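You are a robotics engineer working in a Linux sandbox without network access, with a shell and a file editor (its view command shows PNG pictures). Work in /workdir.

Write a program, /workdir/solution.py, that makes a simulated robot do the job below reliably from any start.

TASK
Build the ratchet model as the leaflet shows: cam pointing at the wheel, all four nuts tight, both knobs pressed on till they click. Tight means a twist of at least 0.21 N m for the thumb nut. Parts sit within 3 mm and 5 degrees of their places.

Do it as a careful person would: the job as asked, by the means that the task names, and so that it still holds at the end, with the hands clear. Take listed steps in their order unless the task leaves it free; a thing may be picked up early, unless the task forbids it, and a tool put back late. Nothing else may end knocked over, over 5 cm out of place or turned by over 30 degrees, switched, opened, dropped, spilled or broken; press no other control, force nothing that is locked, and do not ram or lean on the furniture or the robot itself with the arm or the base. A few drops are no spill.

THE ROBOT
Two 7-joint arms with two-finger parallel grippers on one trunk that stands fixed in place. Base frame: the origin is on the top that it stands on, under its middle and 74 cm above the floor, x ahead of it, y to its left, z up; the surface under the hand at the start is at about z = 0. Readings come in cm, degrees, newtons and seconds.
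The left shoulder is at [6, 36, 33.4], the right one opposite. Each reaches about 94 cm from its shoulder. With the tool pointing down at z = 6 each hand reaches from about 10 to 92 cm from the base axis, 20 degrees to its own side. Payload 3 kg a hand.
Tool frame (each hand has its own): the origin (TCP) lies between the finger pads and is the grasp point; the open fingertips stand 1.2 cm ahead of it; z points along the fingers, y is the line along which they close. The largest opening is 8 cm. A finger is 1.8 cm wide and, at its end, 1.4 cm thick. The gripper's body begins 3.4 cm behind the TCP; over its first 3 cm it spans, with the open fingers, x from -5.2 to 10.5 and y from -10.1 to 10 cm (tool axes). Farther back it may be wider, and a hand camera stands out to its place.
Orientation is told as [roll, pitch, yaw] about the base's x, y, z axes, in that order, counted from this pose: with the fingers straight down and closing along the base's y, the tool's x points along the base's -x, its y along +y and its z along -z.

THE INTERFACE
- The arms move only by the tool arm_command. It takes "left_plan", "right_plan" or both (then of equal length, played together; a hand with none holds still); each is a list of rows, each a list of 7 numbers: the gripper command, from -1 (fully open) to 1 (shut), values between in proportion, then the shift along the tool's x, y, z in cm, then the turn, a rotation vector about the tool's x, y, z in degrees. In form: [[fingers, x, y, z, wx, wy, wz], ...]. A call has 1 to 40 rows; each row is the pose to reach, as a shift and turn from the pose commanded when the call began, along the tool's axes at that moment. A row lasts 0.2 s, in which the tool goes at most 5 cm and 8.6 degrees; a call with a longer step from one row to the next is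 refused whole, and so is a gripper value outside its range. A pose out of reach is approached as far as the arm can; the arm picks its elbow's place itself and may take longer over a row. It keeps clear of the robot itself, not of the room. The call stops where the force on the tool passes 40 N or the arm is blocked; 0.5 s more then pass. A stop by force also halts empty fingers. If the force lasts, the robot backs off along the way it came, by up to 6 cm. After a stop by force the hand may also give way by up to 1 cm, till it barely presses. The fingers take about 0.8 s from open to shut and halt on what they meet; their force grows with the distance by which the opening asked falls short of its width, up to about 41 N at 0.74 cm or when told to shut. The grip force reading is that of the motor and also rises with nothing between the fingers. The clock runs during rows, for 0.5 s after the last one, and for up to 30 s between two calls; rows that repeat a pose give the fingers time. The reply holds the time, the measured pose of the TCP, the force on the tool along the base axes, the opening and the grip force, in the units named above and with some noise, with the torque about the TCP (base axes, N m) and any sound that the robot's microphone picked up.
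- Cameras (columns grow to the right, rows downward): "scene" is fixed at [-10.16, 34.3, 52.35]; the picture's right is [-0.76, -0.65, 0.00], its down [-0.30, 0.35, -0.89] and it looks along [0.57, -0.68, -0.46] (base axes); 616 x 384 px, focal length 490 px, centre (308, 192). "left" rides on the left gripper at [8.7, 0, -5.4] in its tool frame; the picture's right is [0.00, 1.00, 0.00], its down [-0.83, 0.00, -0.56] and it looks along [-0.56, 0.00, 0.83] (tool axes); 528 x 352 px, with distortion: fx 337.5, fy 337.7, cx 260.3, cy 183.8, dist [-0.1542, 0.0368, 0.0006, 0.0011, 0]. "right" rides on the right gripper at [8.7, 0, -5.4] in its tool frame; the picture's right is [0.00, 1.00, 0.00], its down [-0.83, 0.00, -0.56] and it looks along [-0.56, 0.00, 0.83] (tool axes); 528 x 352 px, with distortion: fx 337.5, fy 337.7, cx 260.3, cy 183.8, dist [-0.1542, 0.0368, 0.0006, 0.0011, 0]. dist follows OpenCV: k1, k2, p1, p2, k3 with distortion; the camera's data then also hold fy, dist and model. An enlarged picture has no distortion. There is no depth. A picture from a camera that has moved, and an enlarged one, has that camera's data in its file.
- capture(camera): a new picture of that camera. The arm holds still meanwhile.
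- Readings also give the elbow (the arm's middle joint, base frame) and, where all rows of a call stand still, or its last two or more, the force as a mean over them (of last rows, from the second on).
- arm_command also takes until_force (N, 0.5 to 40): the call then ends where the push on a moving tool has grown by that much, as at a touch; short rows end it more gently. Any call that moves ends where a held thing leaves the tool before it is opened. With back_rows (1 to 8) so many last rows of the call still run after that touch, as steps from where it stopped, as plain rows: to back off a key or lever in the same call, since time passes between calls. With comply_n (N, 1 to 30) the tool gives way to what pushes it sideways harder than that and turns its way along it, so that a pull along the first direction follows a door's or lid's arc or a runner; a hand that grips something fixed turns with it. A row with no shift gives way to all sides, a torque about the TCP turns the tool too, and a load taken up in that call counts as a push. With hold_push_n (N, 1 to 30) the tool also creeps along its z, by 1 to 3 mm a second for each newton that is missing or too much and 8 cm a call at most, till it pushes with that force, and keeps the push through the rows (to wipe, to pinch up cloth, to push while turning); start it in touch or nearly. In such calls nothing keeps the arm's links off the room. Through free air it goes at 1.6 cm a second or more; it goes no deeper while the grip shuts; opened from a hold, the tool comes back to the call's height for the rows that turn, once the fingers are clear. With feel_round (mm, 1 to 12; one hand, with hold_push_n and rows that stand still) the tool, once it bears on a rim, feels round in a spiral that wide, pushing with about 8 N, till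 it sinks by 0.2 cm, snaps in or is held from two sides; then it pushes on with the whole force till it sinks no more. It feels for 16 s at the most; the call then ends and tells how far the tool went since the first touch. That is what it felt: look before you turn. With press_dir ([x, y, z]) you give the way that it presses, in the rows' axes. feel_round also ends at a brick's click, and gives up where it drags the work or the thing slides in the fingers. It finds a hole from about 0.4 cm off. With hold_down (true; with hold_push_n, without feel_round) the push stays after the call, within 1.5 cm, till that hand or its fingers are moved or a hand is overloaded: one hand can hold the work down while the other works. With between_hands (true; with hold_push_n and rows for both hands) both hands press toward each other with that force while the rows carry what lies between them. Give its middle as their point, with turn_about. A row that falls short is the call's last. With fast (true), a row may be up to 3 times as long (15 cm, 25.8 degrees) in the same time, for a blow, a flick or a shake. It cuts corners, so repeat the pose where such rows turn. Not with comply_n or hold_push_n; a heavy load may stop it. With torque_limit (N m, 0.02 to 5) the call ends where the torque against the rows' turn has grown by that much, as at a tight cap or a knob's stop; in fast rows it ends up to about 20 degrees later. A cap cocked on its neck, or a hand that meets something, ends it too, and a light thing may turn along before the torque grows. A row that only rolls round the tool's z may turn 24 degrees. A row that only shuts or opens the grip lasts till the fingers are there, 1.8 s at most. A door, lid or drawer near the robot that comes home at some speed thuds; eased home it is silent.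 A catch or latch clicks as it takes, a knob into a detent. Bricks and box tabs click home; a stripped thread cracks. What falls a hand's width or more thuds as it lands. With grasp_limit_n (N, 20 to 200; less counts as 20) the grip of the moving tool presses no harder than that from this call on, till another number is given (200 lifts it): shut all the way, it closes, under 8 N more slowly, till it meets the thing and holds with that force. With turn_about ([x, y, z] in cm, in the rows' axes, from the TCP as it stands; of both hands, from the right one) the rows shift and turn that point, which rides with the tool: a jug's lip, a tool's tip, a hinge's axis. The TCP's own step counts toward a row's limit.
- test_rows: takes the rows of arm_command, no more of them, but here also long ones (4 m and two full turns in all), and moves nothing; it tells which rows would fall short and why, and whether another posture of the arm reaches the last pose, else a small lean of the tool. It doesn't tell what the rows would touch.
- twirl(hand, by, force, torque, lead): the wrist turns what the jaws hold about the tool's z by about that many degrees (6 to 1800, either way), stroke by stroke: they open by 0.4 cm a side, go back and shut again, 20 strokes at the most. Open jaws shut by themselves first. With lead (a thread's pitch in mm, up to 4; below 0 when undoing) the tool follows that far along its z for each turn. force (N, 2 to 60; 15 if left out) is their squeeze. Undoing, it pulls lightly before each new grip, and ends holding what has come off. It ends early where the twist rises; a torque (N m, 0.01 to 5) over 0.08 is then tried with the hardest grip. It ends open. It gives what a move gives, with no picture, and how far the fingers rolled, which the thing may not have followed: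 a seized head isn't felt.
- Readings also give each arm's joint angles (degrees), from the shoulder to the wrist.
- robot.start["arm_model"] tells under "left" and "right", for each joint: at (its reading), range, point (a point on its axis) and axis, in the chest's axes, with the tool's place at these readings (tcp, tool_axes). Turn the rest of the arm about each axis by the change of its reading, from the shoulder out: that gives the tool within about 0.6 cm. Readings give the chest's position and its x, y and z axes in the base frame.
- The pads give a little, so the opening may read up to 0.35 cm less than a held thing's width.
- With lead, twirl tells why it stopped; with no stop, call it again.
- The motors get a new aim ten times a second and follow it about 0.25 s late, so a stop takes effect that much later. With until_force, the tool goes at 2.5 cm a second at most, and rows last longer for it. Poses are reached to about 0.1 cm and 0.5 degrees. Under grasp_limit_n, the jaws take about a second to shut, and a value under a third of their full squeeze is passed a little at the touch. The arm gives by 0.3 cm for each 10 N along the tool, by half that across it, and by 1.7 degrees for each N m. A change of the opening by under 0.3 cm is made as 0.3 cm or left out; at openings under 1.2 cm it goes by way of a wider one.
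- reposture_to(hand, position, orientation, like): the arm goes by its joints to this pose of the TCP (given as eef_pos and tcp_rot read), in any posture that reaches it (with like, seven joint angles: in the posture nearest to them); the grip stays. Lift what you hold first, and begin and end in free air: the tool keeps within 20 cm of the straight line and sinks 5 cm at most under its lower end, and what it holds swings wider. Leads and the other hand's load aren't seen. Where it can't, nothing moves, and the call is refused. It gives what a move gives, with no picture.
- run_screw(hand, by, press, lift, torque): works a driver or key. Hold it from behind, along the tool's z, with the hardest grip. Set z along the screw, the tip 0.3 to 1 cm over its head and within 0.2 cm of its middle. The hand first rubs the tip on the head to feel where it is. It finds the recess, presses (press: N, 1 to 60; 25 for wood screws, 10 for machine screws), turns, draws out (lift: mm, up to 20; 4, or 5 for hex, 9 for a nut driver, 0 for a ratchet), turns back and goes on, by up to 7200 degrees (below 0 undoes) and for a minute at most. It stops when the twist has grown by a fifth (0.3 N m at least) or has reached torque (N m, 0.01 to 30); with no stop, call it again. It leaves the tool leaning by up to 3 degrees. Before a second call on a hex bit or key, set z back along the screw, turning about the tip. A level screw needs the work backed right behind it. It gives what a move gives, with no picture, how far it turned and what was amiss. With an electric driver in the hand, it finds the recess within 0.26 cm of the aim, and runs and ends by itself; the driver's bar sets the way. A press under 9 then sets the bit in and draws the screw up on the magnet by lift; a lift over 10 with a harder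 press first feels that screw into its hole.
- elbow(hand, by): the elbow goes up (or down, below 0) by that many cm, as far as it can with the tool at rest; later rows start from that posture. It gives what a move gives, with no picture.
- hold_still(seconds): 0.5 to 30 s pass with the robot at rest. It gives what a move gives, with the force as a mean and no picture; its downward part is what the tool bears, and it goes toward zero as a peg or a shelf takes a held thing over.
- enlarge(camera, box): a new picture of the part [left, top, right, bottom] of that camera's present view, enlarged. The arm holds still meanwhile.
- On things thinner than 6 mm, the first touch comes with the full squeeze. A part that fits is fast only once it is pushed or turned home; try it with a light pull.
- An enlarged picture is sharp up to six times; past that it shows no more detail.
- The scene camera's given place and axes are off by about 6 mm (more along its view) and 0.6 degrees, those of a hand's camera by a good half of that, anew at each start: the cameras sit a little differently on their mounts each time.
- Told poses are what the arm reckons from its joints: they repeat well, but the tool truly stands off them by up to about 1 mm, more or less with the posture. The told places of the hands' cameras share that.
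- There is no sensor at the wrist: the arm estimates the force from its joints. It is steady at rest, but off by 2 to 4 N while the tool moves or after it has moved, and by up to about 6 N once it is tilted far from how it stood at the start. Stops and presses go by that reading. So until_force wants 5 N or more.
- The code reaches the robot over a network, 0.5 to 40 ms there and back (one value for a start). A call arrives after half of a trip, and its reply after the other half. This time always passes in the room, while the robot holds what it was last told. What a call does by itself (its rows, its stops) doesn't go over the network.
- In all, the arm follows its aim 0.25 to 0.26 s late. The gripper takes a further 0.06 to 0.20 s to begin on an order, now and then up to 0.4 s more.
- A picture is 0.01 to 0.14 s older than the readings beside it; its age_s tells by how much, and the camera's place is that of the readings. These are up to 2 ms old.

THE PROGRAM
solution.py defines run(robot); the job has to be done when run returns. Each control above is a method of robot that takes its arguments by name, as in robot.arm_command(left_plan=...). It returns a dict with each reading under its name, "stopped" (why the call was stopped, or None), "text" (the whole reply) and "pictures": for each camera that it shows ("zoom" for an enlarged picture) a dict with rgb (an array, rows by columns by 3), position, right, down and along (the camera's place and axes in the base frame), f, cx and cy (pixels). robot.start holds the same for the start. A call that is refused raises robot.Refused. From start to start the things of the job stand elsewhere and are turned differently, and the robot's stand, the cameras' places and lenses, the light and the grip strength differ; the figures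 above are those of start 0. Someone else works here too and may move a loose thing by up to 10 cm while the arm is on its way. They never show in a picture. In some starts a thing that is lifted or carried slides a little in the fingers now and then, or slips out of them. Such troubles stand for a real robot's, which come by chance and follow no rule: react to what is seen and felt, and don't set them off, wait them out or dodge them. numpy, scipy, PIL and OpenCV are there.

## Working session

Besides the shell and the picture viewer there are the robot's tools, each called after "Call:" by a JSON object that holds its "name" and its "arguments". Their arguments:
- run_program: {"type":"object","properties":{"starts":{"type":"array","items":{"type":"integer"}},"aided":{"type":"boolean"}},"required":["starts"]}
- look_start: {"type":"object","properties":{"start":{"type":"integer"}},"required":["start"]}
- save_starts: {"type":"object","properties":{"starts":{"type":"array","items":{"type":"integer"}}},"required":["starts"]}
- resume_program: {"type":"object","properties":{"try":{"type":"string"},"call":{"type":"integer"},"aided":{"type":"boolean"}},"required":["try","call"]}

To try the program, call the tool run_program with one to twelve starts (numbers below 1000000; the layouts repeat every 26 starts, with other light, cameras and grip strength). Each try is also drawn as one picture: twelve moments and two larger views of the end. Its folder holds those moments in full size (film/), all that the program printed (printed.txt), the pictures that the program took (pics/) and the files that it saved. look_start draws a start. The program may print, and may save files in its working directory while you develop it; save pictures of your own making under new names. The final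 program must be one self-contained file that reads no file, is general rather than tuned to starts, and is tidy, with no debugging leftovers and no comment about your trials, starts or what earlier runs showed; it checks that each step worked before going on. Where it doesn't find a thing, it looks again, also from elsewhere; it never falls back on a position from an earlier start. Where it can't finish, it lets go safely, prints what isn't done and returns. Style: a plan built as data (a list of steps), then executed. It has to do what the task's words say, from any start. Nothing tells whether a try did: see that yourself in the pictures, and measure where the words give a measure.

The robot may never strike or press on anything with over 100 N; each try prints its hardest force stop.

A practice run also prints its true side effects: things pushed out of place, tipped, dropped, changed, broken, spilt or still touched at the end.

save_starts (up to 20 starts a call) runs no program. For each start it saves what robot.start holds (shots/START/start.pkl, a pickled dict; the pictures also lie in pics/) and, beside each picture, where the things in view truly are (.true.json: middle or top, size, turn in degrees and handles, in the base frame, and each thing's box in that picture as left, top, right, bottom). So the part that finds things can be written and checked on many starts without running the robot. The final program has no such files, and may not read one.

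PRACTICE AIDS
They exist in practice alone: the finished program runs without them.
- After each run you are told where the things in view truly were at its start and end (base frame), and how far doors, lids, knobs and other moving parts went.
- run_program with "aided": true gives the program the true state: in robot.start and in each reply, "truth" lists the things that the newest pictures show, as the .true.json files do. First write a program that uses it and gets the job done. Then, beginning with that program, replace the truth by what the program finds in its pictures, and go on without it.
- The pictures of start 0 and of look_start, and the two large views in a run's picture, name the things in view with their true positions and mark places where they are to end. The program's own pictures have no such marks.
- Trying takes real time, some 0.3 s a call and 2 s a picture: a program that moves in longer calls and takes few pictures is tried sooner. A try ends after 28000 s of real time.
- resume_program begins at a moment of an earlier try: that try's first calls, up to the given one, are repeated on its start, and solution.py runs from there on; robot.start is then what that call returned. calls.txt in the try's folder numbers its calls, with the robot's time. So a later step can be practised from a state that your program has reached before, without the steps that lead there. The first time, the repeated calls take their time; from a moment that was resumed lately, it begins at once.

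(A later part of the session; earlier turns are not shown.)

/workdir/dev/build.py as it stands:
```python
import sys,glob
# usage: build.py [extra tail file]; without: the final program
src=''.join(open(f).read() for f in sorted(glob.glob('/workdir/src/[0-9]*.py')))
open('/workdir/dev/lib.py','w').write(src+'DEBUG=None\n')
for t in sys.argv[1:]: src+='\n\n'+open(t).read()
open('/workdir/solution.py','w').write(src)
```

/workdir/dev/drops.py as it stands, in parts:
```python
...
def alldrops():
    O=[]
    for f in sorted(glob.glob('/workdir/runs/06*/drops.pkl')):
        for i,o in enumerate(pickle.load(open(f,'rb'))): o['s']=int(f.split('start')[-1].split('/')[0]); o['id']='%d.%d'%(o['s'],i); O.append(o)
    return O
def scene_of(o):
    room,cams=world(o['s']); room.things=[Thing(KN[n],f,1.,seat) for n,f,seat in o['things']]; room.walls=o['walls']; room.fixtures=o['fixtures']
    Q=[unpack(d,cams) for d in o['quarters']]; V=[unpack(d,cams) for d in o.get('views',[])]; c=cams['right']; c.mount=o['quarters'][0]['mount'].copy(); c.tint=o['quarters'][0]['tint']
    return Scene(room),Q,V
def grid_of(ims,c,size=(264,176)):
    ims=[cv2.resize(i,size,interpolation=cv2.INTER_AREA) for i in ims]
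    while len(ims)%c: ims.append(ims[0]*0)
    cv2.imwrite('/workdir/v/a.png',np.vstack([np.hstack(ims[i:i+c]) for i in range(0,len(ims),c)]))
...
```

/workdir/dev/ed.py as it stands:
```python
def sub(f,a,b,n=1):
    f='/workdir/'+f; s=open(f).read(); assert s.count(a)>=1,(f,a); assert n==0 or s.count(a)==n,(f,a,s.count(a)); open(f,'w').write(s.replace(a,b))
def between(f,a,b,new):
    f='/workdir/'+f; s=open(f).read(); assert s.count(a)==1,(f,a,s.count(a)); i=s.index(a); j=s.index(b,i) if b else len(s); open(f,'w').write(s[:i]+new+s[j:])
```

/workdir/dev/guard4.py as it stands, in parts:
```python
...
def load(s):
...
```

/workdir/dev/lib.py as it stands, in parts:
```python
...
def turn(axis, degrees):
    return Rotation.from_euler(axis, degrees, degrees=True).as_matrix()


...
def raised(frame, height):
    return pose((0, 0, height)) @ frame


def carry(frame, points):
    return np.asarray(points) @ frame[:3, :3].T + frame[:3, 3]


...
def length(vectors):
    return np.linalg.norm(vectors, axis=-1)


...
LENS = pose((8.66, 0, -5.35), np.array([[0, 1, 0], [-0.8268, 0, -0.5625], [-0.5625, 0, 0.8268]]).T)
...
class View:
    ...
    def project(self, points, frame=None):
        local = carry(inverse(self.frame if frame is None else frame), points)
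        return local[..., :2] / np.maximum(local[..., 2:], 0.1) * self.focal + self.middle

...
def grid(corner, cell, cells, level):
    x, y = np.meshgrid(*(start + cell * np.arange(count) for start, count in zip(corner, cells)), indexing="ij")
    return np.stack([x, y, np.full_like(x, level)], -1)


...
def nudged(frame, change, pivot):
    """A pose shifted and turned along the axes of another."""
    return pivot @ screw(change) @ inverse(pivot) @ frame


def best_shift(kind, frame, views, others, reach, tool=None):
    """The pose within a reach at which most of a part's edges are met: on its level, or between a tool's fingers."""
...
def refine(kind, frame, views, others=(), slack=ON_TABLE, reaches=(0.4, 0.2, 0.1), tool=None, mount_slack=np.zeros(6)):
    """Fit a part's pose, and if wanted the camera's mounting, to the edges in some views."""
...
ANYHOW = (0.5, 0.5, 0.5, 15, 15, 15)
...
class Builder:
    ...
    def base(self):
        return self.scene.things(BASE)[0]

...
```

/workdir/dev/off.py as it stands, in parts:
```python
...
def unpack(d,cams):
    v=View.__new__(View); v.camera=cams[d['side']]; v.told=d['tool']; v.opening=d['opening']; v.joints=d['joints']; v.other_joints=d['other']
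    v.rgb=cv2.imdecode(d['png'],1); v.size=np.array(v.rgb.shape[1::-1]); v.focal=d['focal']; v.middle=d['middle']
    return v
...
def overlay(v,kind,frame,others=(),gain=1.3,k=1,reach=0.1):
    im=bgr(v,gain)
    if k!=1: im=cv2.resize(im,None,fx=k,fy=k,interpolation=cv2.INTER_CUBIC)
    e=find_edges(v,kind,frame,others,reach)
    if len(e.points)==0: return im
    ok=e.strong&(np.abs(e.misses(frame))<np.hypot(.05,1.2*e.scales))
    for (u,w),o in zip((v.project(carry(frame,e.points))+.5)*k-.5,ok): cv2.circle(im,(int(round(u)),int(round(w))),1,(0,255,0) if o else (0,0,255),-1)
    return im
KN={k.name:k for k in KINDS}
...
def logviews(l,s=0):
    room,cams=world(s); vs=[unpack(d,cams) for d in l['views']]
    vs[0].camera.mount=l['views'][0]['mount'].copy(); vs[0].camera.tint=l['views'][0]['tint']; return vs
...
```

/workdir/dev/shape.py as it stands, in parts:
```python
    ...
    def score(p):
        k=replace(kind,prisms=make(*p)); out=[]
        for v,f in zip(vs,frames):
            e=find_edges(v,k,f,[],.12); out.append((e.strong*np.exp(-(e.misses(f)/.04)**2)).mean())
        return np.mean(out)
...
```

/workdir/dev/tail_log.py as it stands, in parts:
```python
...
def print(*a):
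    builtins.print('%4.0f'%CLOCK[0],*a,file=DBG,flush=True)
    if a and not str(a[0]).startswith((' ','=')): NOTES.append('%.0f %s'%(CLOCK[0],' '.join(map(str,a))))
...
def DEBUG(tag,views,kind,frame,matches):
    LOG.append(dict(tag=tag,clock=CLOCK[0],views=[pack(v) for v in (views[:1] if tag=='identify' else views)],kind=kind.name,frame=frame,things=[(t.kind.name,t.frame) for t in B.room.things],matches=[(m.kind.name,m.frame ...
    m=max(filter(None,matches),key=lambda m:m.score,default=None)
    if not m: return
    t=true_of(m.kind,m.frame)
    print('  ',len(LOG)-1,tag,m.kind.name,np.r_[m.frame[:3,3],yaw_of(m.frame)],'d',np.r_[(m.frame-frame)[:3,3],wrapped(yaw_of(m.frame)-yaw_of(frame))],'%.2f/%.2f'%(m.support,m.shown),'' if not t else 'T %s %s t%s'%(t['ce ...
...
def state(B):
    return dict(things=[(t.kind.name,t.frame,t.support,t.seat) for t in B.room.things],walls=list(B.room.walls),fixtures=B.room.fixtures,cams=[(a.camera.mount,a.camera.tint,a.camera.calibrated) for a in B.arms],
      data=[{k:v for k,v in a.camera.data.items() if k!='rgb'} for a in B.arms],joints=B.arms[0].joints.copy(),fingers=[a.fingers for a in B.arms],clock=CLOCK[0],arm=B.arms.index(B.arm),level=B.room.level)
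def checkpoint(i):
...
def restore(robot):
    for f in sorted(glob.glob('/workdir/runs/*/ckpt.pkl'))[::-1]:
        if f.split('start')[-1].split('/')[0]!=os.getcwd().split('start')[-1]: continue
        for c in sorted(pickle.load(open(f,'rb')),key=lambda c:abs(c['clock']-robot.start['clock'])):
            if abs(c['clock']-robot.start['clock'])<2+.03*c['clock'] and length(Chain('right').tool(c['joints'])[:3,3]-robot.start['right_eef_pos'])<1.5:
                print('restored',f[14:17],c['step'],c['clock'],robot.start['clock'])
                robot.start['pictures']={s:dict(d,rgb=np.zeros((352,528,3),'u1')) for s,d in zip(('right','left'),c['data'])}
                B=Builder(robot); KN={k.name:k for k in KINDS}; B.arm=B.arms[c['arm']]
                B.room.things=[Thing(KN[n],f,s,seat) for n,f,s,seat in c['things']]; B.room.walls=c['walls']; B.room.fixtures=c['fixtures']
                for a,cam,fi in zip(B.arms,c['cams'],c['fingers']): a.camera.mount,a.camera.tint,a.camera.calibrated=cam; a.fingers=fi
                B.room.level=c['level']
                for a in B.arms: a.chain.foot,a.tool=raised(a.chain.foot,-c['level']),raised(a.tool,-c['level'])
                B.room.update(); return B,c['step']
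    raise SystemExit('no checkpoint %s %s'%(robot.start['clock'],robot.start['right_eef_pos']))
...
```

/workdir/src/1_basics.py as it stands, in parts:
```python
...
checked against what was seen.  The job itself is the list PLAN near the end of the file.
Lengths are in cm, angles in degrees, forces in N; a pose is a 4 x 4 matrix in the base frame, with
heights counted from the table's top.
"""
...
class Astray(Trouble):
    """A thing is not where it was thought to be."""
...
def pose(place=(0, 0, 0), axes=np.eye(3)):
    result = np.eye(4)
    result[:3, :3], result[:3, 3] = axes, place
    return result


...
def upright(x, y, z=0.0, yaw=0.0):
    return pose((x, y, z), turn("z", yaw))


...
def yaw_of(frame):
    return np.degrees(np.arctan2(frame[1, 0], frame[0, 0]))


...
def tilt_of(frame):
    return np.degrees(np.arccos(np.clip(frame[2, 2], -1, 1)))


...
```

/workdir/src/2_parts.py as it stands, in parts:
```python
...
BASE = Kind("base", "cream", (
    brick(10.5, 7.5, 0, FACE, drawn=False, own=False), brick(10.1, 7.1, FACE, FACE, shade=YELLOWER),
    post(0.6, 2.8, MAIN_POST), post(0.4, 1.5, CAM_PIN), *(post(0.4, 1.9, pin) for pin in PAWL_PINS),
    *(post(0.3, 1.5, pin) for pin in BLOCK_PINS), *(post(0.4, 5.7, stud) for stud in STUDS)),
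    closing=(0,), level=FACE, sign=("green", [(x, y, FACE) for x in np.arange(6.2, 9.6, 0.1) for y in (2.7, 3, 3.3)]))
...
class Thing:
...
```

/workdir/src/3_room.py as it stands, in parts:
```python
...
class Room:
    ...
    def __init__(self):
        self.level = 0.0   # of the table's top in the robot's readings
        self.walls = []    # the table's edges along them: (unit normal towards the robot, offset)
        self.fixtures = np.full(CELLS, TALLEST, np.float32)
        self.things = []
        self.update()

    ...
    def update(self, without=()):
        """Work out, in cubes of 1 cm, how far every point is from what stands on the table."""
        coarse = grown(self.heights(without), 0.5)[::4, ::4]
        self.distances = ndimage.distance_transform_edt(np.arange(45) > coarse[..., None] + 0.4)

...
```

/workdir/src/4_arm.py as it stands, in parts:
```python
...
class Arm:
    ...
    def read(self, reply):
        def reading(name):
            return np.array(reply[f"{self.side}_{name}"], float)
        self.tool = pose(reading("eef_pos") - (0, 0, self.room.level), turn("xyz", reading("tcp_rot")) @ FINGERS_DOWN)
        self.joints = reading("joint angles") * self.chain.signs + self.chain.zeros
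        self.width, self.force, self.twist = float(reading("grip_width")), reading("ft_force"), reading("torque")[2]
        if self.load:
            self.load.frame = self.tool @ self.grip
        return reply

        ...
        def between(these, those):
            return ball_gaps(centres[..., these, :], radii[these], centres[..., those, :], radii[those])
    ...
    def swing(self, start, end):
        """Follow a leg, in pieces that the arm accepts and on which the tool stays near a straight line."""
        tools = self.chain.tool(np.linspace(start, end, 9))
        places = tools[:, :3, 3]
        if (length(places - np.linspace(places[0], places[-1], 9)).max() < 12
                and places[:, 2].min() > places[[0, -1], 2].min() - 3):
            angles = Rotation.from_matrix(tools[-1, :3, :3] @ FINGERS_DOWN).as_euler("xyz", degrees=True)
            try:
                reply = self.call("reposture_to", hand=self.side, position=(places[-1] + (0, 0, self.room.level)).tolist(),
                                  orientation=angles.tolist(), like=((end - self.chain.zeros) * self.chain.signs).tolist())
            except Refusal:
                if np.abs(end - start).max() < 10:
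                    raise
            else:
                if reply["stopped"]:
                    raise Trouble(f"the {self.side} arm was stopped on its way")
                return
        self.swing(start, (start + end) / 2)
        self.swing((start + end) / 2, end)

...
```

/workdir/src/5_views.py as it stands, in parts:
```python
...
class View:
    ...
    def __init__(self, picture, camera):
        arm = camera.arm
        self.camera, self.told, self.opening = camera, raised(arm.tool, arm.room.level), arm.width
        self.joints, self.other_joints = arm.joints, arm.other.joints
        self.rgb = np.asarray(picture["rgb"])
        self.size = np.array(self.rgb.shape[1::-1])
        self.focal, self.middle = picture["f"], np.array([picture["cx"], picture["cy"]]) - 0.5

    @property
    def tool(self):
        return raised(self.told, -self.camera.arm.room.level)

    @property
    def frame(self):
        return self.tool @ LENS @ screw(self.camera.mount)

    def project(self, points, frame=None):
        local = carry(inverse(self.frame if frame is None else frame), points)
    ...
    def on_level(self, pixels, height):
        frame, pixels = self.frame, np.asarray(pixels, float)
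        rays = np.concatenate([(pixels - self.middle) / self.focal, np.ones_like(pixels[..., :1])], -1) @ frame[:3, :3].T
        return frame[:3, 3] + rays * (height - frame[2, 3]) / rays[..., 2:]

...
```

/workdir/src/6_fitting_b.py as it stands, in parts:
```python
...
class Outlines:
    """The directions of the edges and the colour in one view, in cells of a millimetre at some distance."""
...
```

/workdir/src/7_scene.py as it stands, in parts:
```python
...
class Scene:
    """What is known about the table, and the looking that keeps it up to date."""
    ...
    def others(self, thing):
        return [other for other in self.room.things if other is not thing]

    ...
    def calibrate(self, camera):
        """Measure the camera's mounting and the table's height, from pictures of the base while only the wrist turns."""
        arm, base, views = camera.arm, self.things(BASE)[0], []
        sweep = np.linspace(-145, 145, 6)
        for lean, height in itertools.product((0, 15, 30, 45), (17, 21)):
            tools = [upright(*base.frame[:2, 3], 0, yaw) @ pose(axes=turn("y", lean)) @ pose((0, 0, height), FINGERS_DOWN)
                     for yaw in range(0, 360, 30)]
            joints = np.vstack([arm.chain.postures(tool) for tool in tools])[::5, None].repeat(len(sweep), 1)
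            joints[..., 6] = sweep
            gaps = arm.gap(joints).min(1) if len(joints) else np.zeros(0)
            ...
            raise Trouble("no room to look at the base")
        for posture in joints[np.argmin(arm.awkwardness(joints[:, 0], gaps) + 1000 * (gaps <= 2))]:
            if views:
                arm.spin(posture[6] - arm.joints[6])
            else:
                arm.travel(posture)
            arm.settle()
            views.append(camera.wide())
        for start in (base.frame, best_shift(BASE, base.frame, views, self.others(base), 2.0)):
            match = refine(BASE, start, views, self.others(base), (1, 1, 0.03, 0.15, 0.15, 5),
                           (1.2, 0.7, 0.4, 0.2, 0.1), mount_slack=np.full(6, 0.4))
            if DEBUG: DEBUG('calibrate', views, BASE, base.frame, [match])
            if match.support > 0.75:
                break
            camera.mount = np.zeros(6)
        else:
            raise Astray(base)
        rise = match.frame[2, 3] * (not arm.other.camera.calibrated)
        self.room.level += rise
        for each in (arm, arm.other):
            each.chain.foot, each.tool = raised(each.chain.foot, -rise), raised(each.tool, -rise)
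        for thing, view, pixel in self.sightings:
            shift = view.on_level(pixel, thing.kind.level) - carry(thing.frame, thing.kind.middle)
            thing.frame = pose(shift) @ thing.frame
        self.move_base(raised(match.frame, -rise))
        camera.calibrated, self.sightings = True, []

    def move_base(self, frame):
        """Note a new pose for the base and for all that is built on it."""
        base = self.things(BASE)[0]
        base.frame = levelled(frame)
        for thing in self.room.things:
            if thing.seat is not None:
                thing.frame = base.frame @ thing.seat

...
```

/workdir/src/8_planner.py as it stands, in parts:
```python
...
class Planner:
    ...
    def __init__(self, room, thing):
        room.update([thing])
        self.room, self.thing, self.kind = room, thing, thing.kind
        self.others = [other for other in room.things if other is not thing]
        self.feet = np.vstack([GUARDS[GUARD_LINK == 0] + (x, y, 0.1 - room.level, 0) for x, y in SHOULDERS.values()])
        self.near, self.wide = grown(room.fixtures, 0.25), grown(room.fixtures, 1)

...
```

```bash
cd /workdir/dev; export OMP_NUM_THREADS=1 OPENBLAS_NUM_THREADS=1; python3 build.py tail_log.py; cat > lv.py <<'E'
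from drops import *
F=pickle.load(open('/tmp/fits.pkl','rb')); R={}
for o in alldrops():
    if o['id'] not in F: continue
    k=KN[o['kind']]; T=o['truth']; c=np.array(T['centre']); row=[]
    for fix in (0,1):
        sc,Q,V=scene_of(o); L=o['level']*fix
        for v in V: v.told=raised(v.told,L)
        V[0].camera.mount[:3]+=LENS[:3,:3].T@(0,0,L)
        m=refine(k,F[o['id']],V,sc.room.things,ANYHOW,(.5,.3,.2,.1)); m=refine(k,m.frame,V,sc.room.things,ANYHOW,(.3,.2,.1)); e=carry(m.frame,k.centre)-c
        row+=[m.support,e[2]]
    if length(e)<.7: R.setdefault((o['s'],round(o['level'],2)),[]).append(row)
for s,r in R.items(): print(s,len(r),np.median(r,0))
E
python3 lv.py
```

```text
(1, np.float64(0.28)) 4 [ 0.73 -0.23  0.82 -0.02]
(12, np.float64(0.2)) 12 [ 0.73 -0.1   0.85  0.01]
(13, np.float64(0.51)) 9 [ 0.63 -0.33  0.8  -0.02]
(2, np.float64(0.27)) 14 [ 0.74 -0.21  0.82 -0.05]
(4, np.float64(-0.1)) 3 [ 0.9  -0.05  0.84 -0.08]
(7, np.float64(0.18)) 13 [ 0.79 -0.04  0.82  0.03]
(8, np.float64(0.18)) 11 [ 0.69 -0.03  0.81 -0.04]
(9, np.float64(-0.02)) 5 [ 0.86 -0.07  0.85 -0.09]
```

```bash
cd /workdir/dev; export OMP_NUM_THREADS=1 OPENBLAS_NUM_THREADS=1; cat > /tmp/e.py <<'E'
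from ed import *
sub('src/1_basics.py','''a pose is a 4 x 4 matrix in the base frame, with
heights counted from the table's top.''','''a pose is a 4 x 4 matrix in the base frame.''')
sub('src/3_room.py','''        self.level = 0.0   # of the table's top in the robot's readings\n''','')
sub('src/4_arm.py','reading("eef_pos") - (0, 0, self.room.level)','reading("eef_pos")')
sub('src/4_arm.py','position=(places[-1] + (0, 0, self.room.level)).tolist(),\n                                  orientation=angles.tolist(), like','position=places[-1].tolist(), orientation=angles.tolist(),\n                                  like')
sub('src/5_views.py','self.camera, self.told, self.opening = camera, raised(arm.tool, arm.room.level), arm.width','self.camera, self.tool, self.opening = camera, arm.tool, arm.width')
between('src/5_views.py','''    @property
    def tool(self):''','''    @property
    def frame''','')
sub('src/8_planner.py','0.1 - room.level','0.1')
between('src/7_scene.py','        for start in (base.frame, best_shift','        camera.calibrated, self.sightings','''        standing = upright(*base.frame[:2, 3], 0, yaw_of(base.frame))
        for start in (standing, best_shift(BASE, standing, views, self.others(base), 2.0)):
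            match = refine(BASE, start, views, self.others(base), (1, 1, 0, 0.15, 0.15, 5),
                           (1.2, 0.7, 0.4, 0.2, 0.1), mount_slack=(0.4, 0.4, 0.7, 0.4, 0.4, 0.4))
            if DEBUG: DEBUG('calibrate', views, BASE, base.frame, [match])
            if match.support > 0.75:
                break
            camera.mount = np.zeros(6)
        else:
            raise Astray(base)
        for thing, view, pixel in self.sightings:
            shift = view.on_level(pixel, thing.kind.level) - carry(thing.frame, thing.kind.middle)
            thing.frame = pose(shift) @ thing.frame
        self.move_base(match.frame)
''')
sub('src/7_scene.py',"Measure the camera's mounting and the table's height, from","Measure the camera's mounting, from")
sub('dev/tail_log.py',',level=B.room.level','')
between('dev/tail_log.py',"                B.room.level=c['level']","                B.room.update(); return",'')
sub('dev/off.py',"v.told=d['tool']","v.tool=d['tool']")
sub('dev/drops.py',"    return Scene(room),Q,V","""    L=o.get('level',0); c.mount[:3]+=LENS[:3,:3].T@(0,0,L)
    for v in Q+V: v.tool=raised(v.tool,L)
    return Scene(room),Q,V""")
E
PYTHONPATH=. python3 /tmp/e.py; grep -n "level" ../src/*.py | grep -v "kind.level\|on_level\|level=" ; python3 build.py tail_log.py
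cat > lv.py <<'E'
from off import *
for f in sorted(glob.glob('/workdir/runs/056*/log.pkl')+glob.glob('/workdir/runs/060*/log.pkl')):
    D=pickle.load(open(f,'rb')); l=[l for l in D['log'] if l['tag']=='calibrate'][0]; vs=logviews(l); c=vs[0].camera; c.mount=np.zeros(6); fr=l['frame'].copy(); fr[2,3]=0
    oth=[Thing(KN[n],f) for n,f in l['things'] if n!='base']
    m=refine(BASE,fr,vs,oth,(1,1,0,.15,.15,5),(1.2,.7,.4,.2,.1),mount_slack=(.4,.4,.7,.4,.4,.4)); T=[t for t in l['truth'] if 'base' in t['name']]
    print(f[14:26],'%.2f'%m.support,c.mount,'err',m.frame[:2,3]-T[0]['centre'][:2] if T else '','tilt %.2f lean %.0f'%(tilt_of(m.frame),180-tilt_of(vs[0].tool)))
E
python3 lv.py
```

```text
../src/1_basics.py:76:def levelled(frame):
../src/2_parts.py:18:    def corners(self, levels=None):
../src/2_parts.py:19:        return np.array([(*xy, z) for z in levels or (self.low, self.high) for xy in self.outline])
../src/2_parts.py:61:    level: float = 0.0      # height at which the part shows best from above
../src/2_parts.py:73:        return np.r_[(corners.min(0) + corners.max(0)) / 2, self.level]
../src/5_views.py:95:def grid(corner, cell, cells, level):
../src/5_views.py:97:    return np.stack([x, y, np.full_like(x, level)], -1)
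../src/5_views.py:133:        level = Rotation.align_vectors([along], [(0, 0, -1)])[0].as_matrix() @ FINGERS_DOWN
../src/5_views.py:134:        self.arm.go([pose(eye, level @ turn("z", roll)) @ inverse(LENS) for roll in range(0, 360, 15)])
../src/6_fitting.py:107:    """The pose within a reach at which most of a part's edges are met: on its level, or between a tool's fingers."""
../src/6_fitting.py:173:    """How a part shows in the evidence at its level, seen along a slant (cm aside per cm of height)."""
../src/7_scene.py:186:        base.frame = levelled(frame)
056_start0/l 1.00 [-0.1  -0.43  0.07 -0.24 -0.19 -0.25] err [ 0.01 -0.04] tilt 0.03 lean 0
056_start1/l 1.00 [ 0.34  0.36  0.23  0.08  0.17 -0.17] err [ 0.07 -0.02] tilt 0.05 lean 15
056_start10/ 1.00 [-0.1   0.06  0.17 -0.17 -0.04 -0.01] err [-0.    0.04] tilt 0.03 lean 0
056_start11/ 1.00 [-0.02  0.02  0.46 -0.12 -0.23 -0.06] err [-0.03 -0.  ] tilt 0.07 lean 0
056_start12/ 1.00 [ 0.04  0.35  0.13 -0.37 -0.09 -0.04] err [-0.04 -0.01] tilt 0.06 lean 15
056_start13/ 1.00 [ 0.49 -0.02  0.48 -0.17  0.09  0.02] err [-0.04 -0.02] tilt 0.04 lean 0
056_start15/ 1.00 [ 0.38  0.03 -0.4  -0.12 -0.07 -0.16] err [-0.04 -0.14] tilt 0.10 lean 0
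056_start16/ 1.00 [ 0.17  0.25 -0.04  0.08  0.13 -0.09] err [0.01 0.06] tilt 0.04 lean 0
056_start2/l 1.00 [ 0.2   0.04  0.18 -0.24 -0.02 -0.02] err [-0.04  0.04] tilt 0.03 lean 15
056_start3/l 1.00 [-0.04 -0.18  0.09 -0.26 -0.22 -0.12] err [ 0.14 -0.1 ] tilt 0.06 lean 0
056_start5/l 1.00 [ 0.15 -0.04  0.26 -0.12 -0.23 -0.06] err [0.04 0.  ] tilt 0.03 lean 0
056_start6/l 1.00 [ 0.04 -0.11  0.67  0.1   0.02  0.02] err [0.05 0.01] tilt 0.02 lean 15
060_start1/l 1.00 [ 0.37  0.38  0.23  0.09  0.09 -0.07] err [ 0.06 -0.02] tilt 0.05 lean 15
060_start12/ 1.00 [ 0.02  0.4   0.11 -0.3  -0.05 -0.03] err [-0.04 -0.03] tilt 0.08 lean 15
060_start13/ 1.00 [ 0.43 -0.07  0.51 -0.26  0.19  0.1 ] err [ 0.   -0.06] tilt 0.03 lean 15
060_start2/l 1.00 [ 0.14 -0.01  0.16 -0.31  0.08  0.04] err [-0.03  0.05] tilt 0.05 lean 15
060_start4/l 1.00 [-0.29 -0.14 -0.03  0.13 -0.23 -0.15] err [-0.    0.01] tilt 0.05 lean 0
060_start7/l 1.00 [-0.08 -0.05  0.1  -0.15 -0.08 -0.02] err [-0.13 -0.05] tilt 0.12 lean 0
060_start8/l 1.00 [-0.25  0.24  0.23  0.09 -0.06 -0.02] err [-0.04 -0.04] tilt 0.08 lean 0
060_start9/l 1.00 [-0.31 -0.33 -0.03 -0.1   0.12  0.13] err [-0.02 -0.03] tilt 0.10 lean 15
```

```bash
cd /workdir/dev; export OMP_NUM_THREADS=1 OPENBLAS_NUM_THREADS=1; cat > /tmp/e.py <<'E'
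from ed import *
between('src/6_fitting_b.py','def lying_poses',None,'''def lying_poses(kind, centre, step):
    """The poses in which a part may lie with its centre at a point, rest by rest."""
    return [[upright(*centre, yaw) @ rest for yaw in range(0, 360, step if kind.closing or abs(rest[2, 2]) < 0.5 else 360)]
            for rest in kind.rests]


def glimpses(kind, view, others):
    """The points of a view, taken as a little over the table, that look most like the part, each with its score."""
    aim = view.on_level(view.size / 2, 1.5)
    outlines = Outlines(view, kind, aim, others)
    best = np.max([outlines.scores(frame) for frames in lying_poses(kind, aim, 15) for frame in frames], 0)
    peaks = np.argwhere((best == ndimage.maximum_filter(best, 25)) & (best > 0))
    return [(best[row, column], view.on_level(np.array([column + 0.5, row + 0.5]) / outlines.scale, 1.5)) for row, column in peaks]


def examine(kind, views, point, others):
    """Fit a part that lies anyhow, at any height, near the first view's line of sight to a point."""
    eye, matches = views[0].frame[:3, 3], []
    sight = point + (np.arange(0.3, 9, 0.12)[:, None] - point[2]) * (eye - point) / (eye - point)[2]
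    centres = (sight[:, None, None] + grid((-1.5, -1.5), 0.1, (31, 31), 0)).reshape(-1, 3)
    fields = [Outlines(view, kind, point, others) for view in views]
    cells = [np.rint(field.cells(centres)).clip(0, field.view.size * field.scale - 1.5).astype(int).T for field in fields]

    def rated(frame):
        scores = np.mean([field.scores(frame)[rows, columns] for field, (columns, rows) in zip(fields, cells)], 0)
        return scores.max(), pose(centres[scores.argmax()] - carry(frame, kind.centre)) @ frame

    def best_of(frames, count=1):
        return [frame for _, frame in sorted(map(rated, frames), key=lambda pair: -pair[0])[:count]]

    for start in (start for frames in lying_poses(kind, point, 12) for start in best_of(frames, 4)[::3]):
        for step in (20, 12, 7):
            tilts = [np.zeros(3)] + [step * turn("z", heading)[0] for heading in range(0, 360, 60)]
            start, = best_of(nudged(start, np.r_[0, 0, 0, tilt], pose(carry(start, kind.centre))) for tilt in tilts)
        match = refine(kind, start, views, others, ANYHOW, (0.4, 0.2, 0.1))
        match.score = match.count * (match.support - 0.5)
        matches.append(match)
    return max(matches, key=lambda match: match.score)
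''')
E
PYTHONPATH=. python3 /tmp/e.py; python3 build.py tail_log.py; time python3 hunt.py
```

```text
12.14 bush    z2.1 t180 rank 0/8 0.75 fp 0.75 | sup 0.87 n340 err 0.0 tilt 4  (2 1 s)
2.8 bush    z2.1 t  0 rank 1/9 0.67 fp 0.84 | sup 0.84 n323 err 0.1 tilt 3  (2 1 s)
7.0 bush    z2.1 t180 rank 0/8 0.50 fp 0.38 | sup 0.86 n378 err 0.1 tilt 3  (2 1 s)
8.4 bush    z2.9 t 90 rank 1/9 0.45 fp 0.82 | sup 0.52 n245 err 0.1 tilt 87  (2 2 s)
13.11 cam     z1.1 t 90 rank 0/2 0.62 fp 0.61 | sup 0.79 n664 err 0.1 tilt 91  (5 6 s)
2.9 cam     z2.7 t 90 rank 0/2 0.41 fp 0.00 | sup 0.62 n479 err 0.8 tilt 95 BAD (6 6 s)
8.8 cam     z1.1 t 90 rank 0/3 0.39 fp 0.34 | sup 0.80 n645 err 0.1 tilt 90  (6 7 s)
12.9 green p z0.8 t 90 rank 0/3 0.66 fp 0.06 | sup 0.87 n609 err 0.1 tilt 90  (6 8 s)
13.4 green p z1.1 t180 rank 0/1 0.55 fp 0.00 | sup 0.90 n626 err 0.1 tilt 177  (7 10 s)
2.6 green p z2.7 t  0 rank 0/2 0.47 fp 0.00 | sup 0.90 n642 err 0.1 tilt 180 BAD (7 10 s)
7.6 green p z1.8 t 96 rank 0/2 0.78 fp 0.00 | sup 0.87 n598 err 0.1 tilt 95  (7 11 s)
8.0 green p z2.7 t180 rank 0/1 0.66 fp 0.00 | sup 0.84 n559 err 0.1 tilt 178  (8 11 s)
2.12 purple  z1.6 t180 rank 1/3 0.72 fp 0.73 | sup 0.73 n458 err 0.1 tilt 178  (2 2 s)
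12.7 red paw z1.1 t  0 rank 0/2 1.12 fp 0.00 | sup 0.94 n644 err 0.0 tilt 1  (7 10 s)
13.1 red paw z1.1 t  0 rank 0/4 0.12 fp 0.03 | sup 0.92 n625 err 0.1 tilt 1  (7 10 s)
2.15 red paw z1.1 t180 rank 0/1 0.83 fp 0.00 | sup 0.90 n653 err 0.1 tilt 179  (7 11 s)
7.4 red paw z0.9 t 90 rank 0/1 1.27 fp 0.00 | sup 0.88 n540 err 0.1 tilt 91  (7 10 s)
1.0 spacer  z0.9 t 90 rank 0/132 0.60 fp 0.55 | sup 0.73 n353 err 0.1 tilt 90  (3 2 s)
1.2 spacer  z5.7 t  0 rank -/115 0.00 fp 0.61 | sup 0.89 n366 err 0.1 tilt 1  (3 2 s)
1.7 spacer  z2.5 t 90 rank 1/135 0.56 fp 0.69 | sup 0.78 n348 err 0.2 tilt 89  (3 2 s)
12.0 spacer  z2.5 t 90 rank 0/185 0.53 fp 0.46 | sup 0.76 n371 err 0.0 tilt 90  (2 1 s)
12.5 spacer  z0.9 t 90 rank 0/200 0.57 fp 0.56 | sup 0.71 n375 err 0.1 tilt 89  (2 1 s)
12.8 spacer  z1.6 t 64 rank 0/200 0.74 fp 0.68 | sup 0.93 n383 err 0.1 tilt 117  (2 1 s)
12.12 spacer  z3.5 t  0 rank 5/189 0.45 fp 0.62 | sup 0.87 n406 err 0.0 tilt 1  (3 2 s)
13.8 spacer  z3.5 t  0 rank 15/192 0.38 fp 0.55 | sup 0.89 n333 err 0.1 tilt 1  (2 2 s)
13.10 spacer  z2.5 t 90 rank 0/142 0.62 fp 0.46 | sup 0.86 n406 err 0.1 tilt 89  (2 1 s)
13.12 spacer  z2.5 t 90 rank 14/175 0.37 fp 0.85 | sup 0.81 n390 err 0.1 tilt 91  (3 2 s)
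2.1 spacer  z0.9 t 90 rank 0/158 0.75 fp 0.56 | sup 0.81 n401 err 0.1 tilt 91  (2 1 s)
2.3 spacer  z2.5 t 90 rank 17/177 0.39 fp 0.82 | sup 0.78 n335 err 0.1 tilt 90  (3 2 s)
2.5 spacer  z1.9 t  0 rank 55/209 0.31 fp 0.80 | sup 0.84 n354 err 0.1 tilt 0  (3 2 s)
7.3 spacer  z0.9 t 90 rank 0/187 0.62 fp 0.56 | sup 0.81 n411 err 0.1 tilt 90  (3 2 s)
7.5 spacer  z0.9 t 90 rank 0/164 0.62 fp 0.60 | sup 0.84 n388 err 0.2 tilt 91  (3 2 s)
7.14 spacer  z0.9 t 90 rank 0/183 0.74 fp 0.70 | sup 0.70 n399 err 0.1 tilt 89  (3 2 s)
7.15 spacer  z0.9 t 90 rank 0/129 0.66 fp 0.63 | sup 0.89 n417 err 0.1 tilt 91  (3 2 s)
8.3 spacer  z0.9 t 90 rank 0/170 0.53 fp 0.48 | sup 0.82 n388 err 0.1 tilt 91  (3 2 s)
8.6 spacer  z3.1 t 70 rank 65/192 0.28 fp 0.72 | sup 0.87 n415 err 0.1 tilt 71  (3 2 s)
8.12 spacer  z0.9 t 90 rank 2/188 0.62 fp 0.71 | sup 0.73 n349 err 0.1 tilt 86  (2 2 s)
8.13 spacer  z2.5 t 90 rank 3/144 0.48 fp 0.67 | sup 0.73 n355 err 0.1 tilt 90  (3 2 s)
9.2 spacer  z0.9 t 90 rank 0/144 0.66 fp 0.52 | sup 0.86 n412 err 0.1 tilt 90  (3 2 s)
9.3 spacer  z0.9 t 90 rank 0/164 0.69 fp 0.64 | sup 0.78 n403 err 0.1 tilt 89  (3 1 s)
12.10 spring  z2.7 t 90 rank 0/16 0.54 fp 0.48 | sup 0.86 n486 err 0.4 tilt 90  (9 6 s)
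2.7 spring  z1.1 t  0 rank 2/18 0.28 fp 0.51 | sup 0.89 n444 err 0.3 tilt 1  (10 6 s)
2.10 spring  z1.3 t104 rank -/10 0.00 fp 0.25 | sup 0.80 n488 err 0.4 tilt 77  (10 6 s)
7.1 spring  z1.1 t  0 rank 0/19 0.97 fp 0.45 | sup 0.99 n543 err 0.4 tilt 1  (10 6 s)
7.9 spring  z2.7 t  0 rank 1/19 0.55 fp 1.07 | sup 0.92 n485 err 0.4 tilt 0  (10 6 s)
8.5 spring  z2.7 t 90 rank 0/12 0.70 fp 0.17 | sup 0.85 n553 err 0.3 tilt 89  (10 6 s)
9.1 spring  z1.1 t 90 rank 0/13 0.59 fp 0.20 | sup 0.89 n467 err 0.4 tilt 89  (11 6 s)
1.8 thumb n z0.8 t  0 rank 0/10 0.97 fp 0.84 | sup 0.80 n355 err 0.1 tilt 3  (2 2 s)
12.1 thumb n z1.4 t 90 rank 0/5 0.36 fp 0.12 | sup 0.78 n393 err 0.0 tilt 89  (2 2 s)
12.2 thumb n z0.8 t  0 rank 0/6 0.86 fp 0.39 | sup 0.90 n367 err 0.1 tilt 2  (2 2 s)
12.6 thumb n z0.8 t  0 rank 1/5 1.02 fp 1.12 | sup 0.89 n294 err 0.1 tilt 1  (2 2 s)
13.5 thumb n z1.5 t 74 rank 4/37 0.30 fp 0.91 | sup 0.70 n393 err 0.5 tilt 104 BAD (2 2 s)
13.6 thumb n z1.3 t180 rank 1/25 1.02 fp 1.03 | sup 0.79 n563 err 0.1 tilt 175  (2 2 s)
13.7 thumb n z0.8 t  0 rank 2/22 0.81 fp 1.13 | sup 0.86 n375 err 0.1 tilt 2  (2 2 s)
2.0 thumb n z2.4 t180 rank 0/6 0.92 fp 0.05 | sup 0.67 n498 err 0.2 tilt 173  (2 2 s)
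2.2 thumb n z3.0 t 90 rank 1/10 0.37 fp 1.01 | sup 0.78 n433 err 0.1 tilt 89  (2 2 s)
2.13 thumb n z2.4 t  0 rank 3/15 0.70 fp 1.19 | sup 0.90 n358 err 0.1 tilt 1  (2 2 s)
4.1 thumb n z6.7 t  0 rank 0/7 0.63 fp 0.08 | sup 0.96 n329 err 0.1 tilt 2  (2 2 s)
4.2 thumb n z0.8 t180 rank 0/34 1.23 fp 0.75 | sup 0.42 n552 err 0.2 tilt 166 BAD (2 2 s)
4.3 thumb n z0.8 t  0 rank 1/49 0.99 fp 1.05 | sup 0.88 n365 err 0.1 tilt 1  (2 2 s)
7.2 thumb n z3.0 t 90 rank 2/5 0.18 fp 0.68 | sup 0.80 n430 err 0.1 tilt 90  (2 2 s)
7.7 thumb n z0.8 t  0 rank 1/7 0.78 fp 1.06 | sup 0.71 n310 err 0.1 tilt 2  (2 2 s)
7.13 thumb n z2.4 t180 rank 0/9 1.03 fp 0.98 | sup 0.81 n525 err 0.1 tilt 175  (2 2 s)
8.1 thumb n z0.8 t180 rank 0/8 1.02 fp 0.15 | sup 0.70 n539 err 0.1 tilt 168 BAD (2 2 s)
8.9 thumb n z0.8 t180 rank 0/11 1.21 fp 1.10 | sup 0.84 n559 err 0.1 tilt 176  (2 2 s)
8.10 thumb n z1.4 t 90 rank 0/6 0.50 fp 0.46 | sup 0.88 n402 err 0.1 tilt 89  (2 2 s)
9.0 thumb n z0.8 t  0 rank 0/13 0.78 fp 0.23 | sup 0.93 n369 err 0.1 tilt 2  (2 2 s)
9.5 thumb n z0.8 t180 rank 0/11 1.17 fp 0.88 | sup 0.80 n547 err 0.1 tilt 176  (2 2 s)
12.3 wheel   z2.5 t  0 rank 0/15 1.41 fp 0.73 | sup 0.77 n1185 err 0.1 tilt 1  (0 1 s)
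13.3 wheel   z4.1 t  0 rank 0/13 1.25 fp 0.32 | sup 0.74 n1396 err 0.0 tilt 0  (0 1 s)
2.14 wheel   z4.1 t  0 rank 0/8 1.51 fp 0.22 | sup 0.71 n1292 err 0.1 tilt 1  (0 1 s)
7.10 wheel   z2.5 t  0 rank -/8 0.00 fp 0.49 | sup 0.74 n1359 err 0.1 tilt 0  (0 1 s)
8.2 wheel   z5.5 t 21 rank 0/7 0.91 fp 0.55 | sup 0.28 n1411 err 0.0 tilt 22  (0 1 s)
real	4m15.260s
user	8m16.054s
sys	0m5.821s
```

```bash
cd /workdir/dev; export OMP_NUM_THREADS=1 OPENBLAS_NUM_THREADS=1; cat > sh.py <<'E'
from drops import *
F=pickle.load(open('/tmp/fits.pkl','rb')); O={o['id']:o for o in alldrops()}; ims=[]
for i in sys.argv[1:]:
    o=O[i]; sc,Q,V=scene_of(o); k=KN[o['kind']]
    for v in V:
        im=overlay(v,k,F[i],sc.room.things); p=v.project(carry(F[i],k.centre)); h=int(v.focal*(length(k.corners-k.centre).max()+.4)/length(v.frame[:3,3]-F[i][:3,3]))
        im=cv2.resize(cv2.getRectSubPix(im,(2*h,2*h),tuple(map(float,p))),(200,200),interpolation=cv2.INTER_AREA); cv2.putText(im,i,(3,14),0,.5,(0,255,255),1); ims.append(im)
grid_of(ims,6,(200,200))
E
python3 sh.py 4.2 8.1 13.5 8.2 2.6 8.4 2.9 12.7
```

```text
(no output)
```

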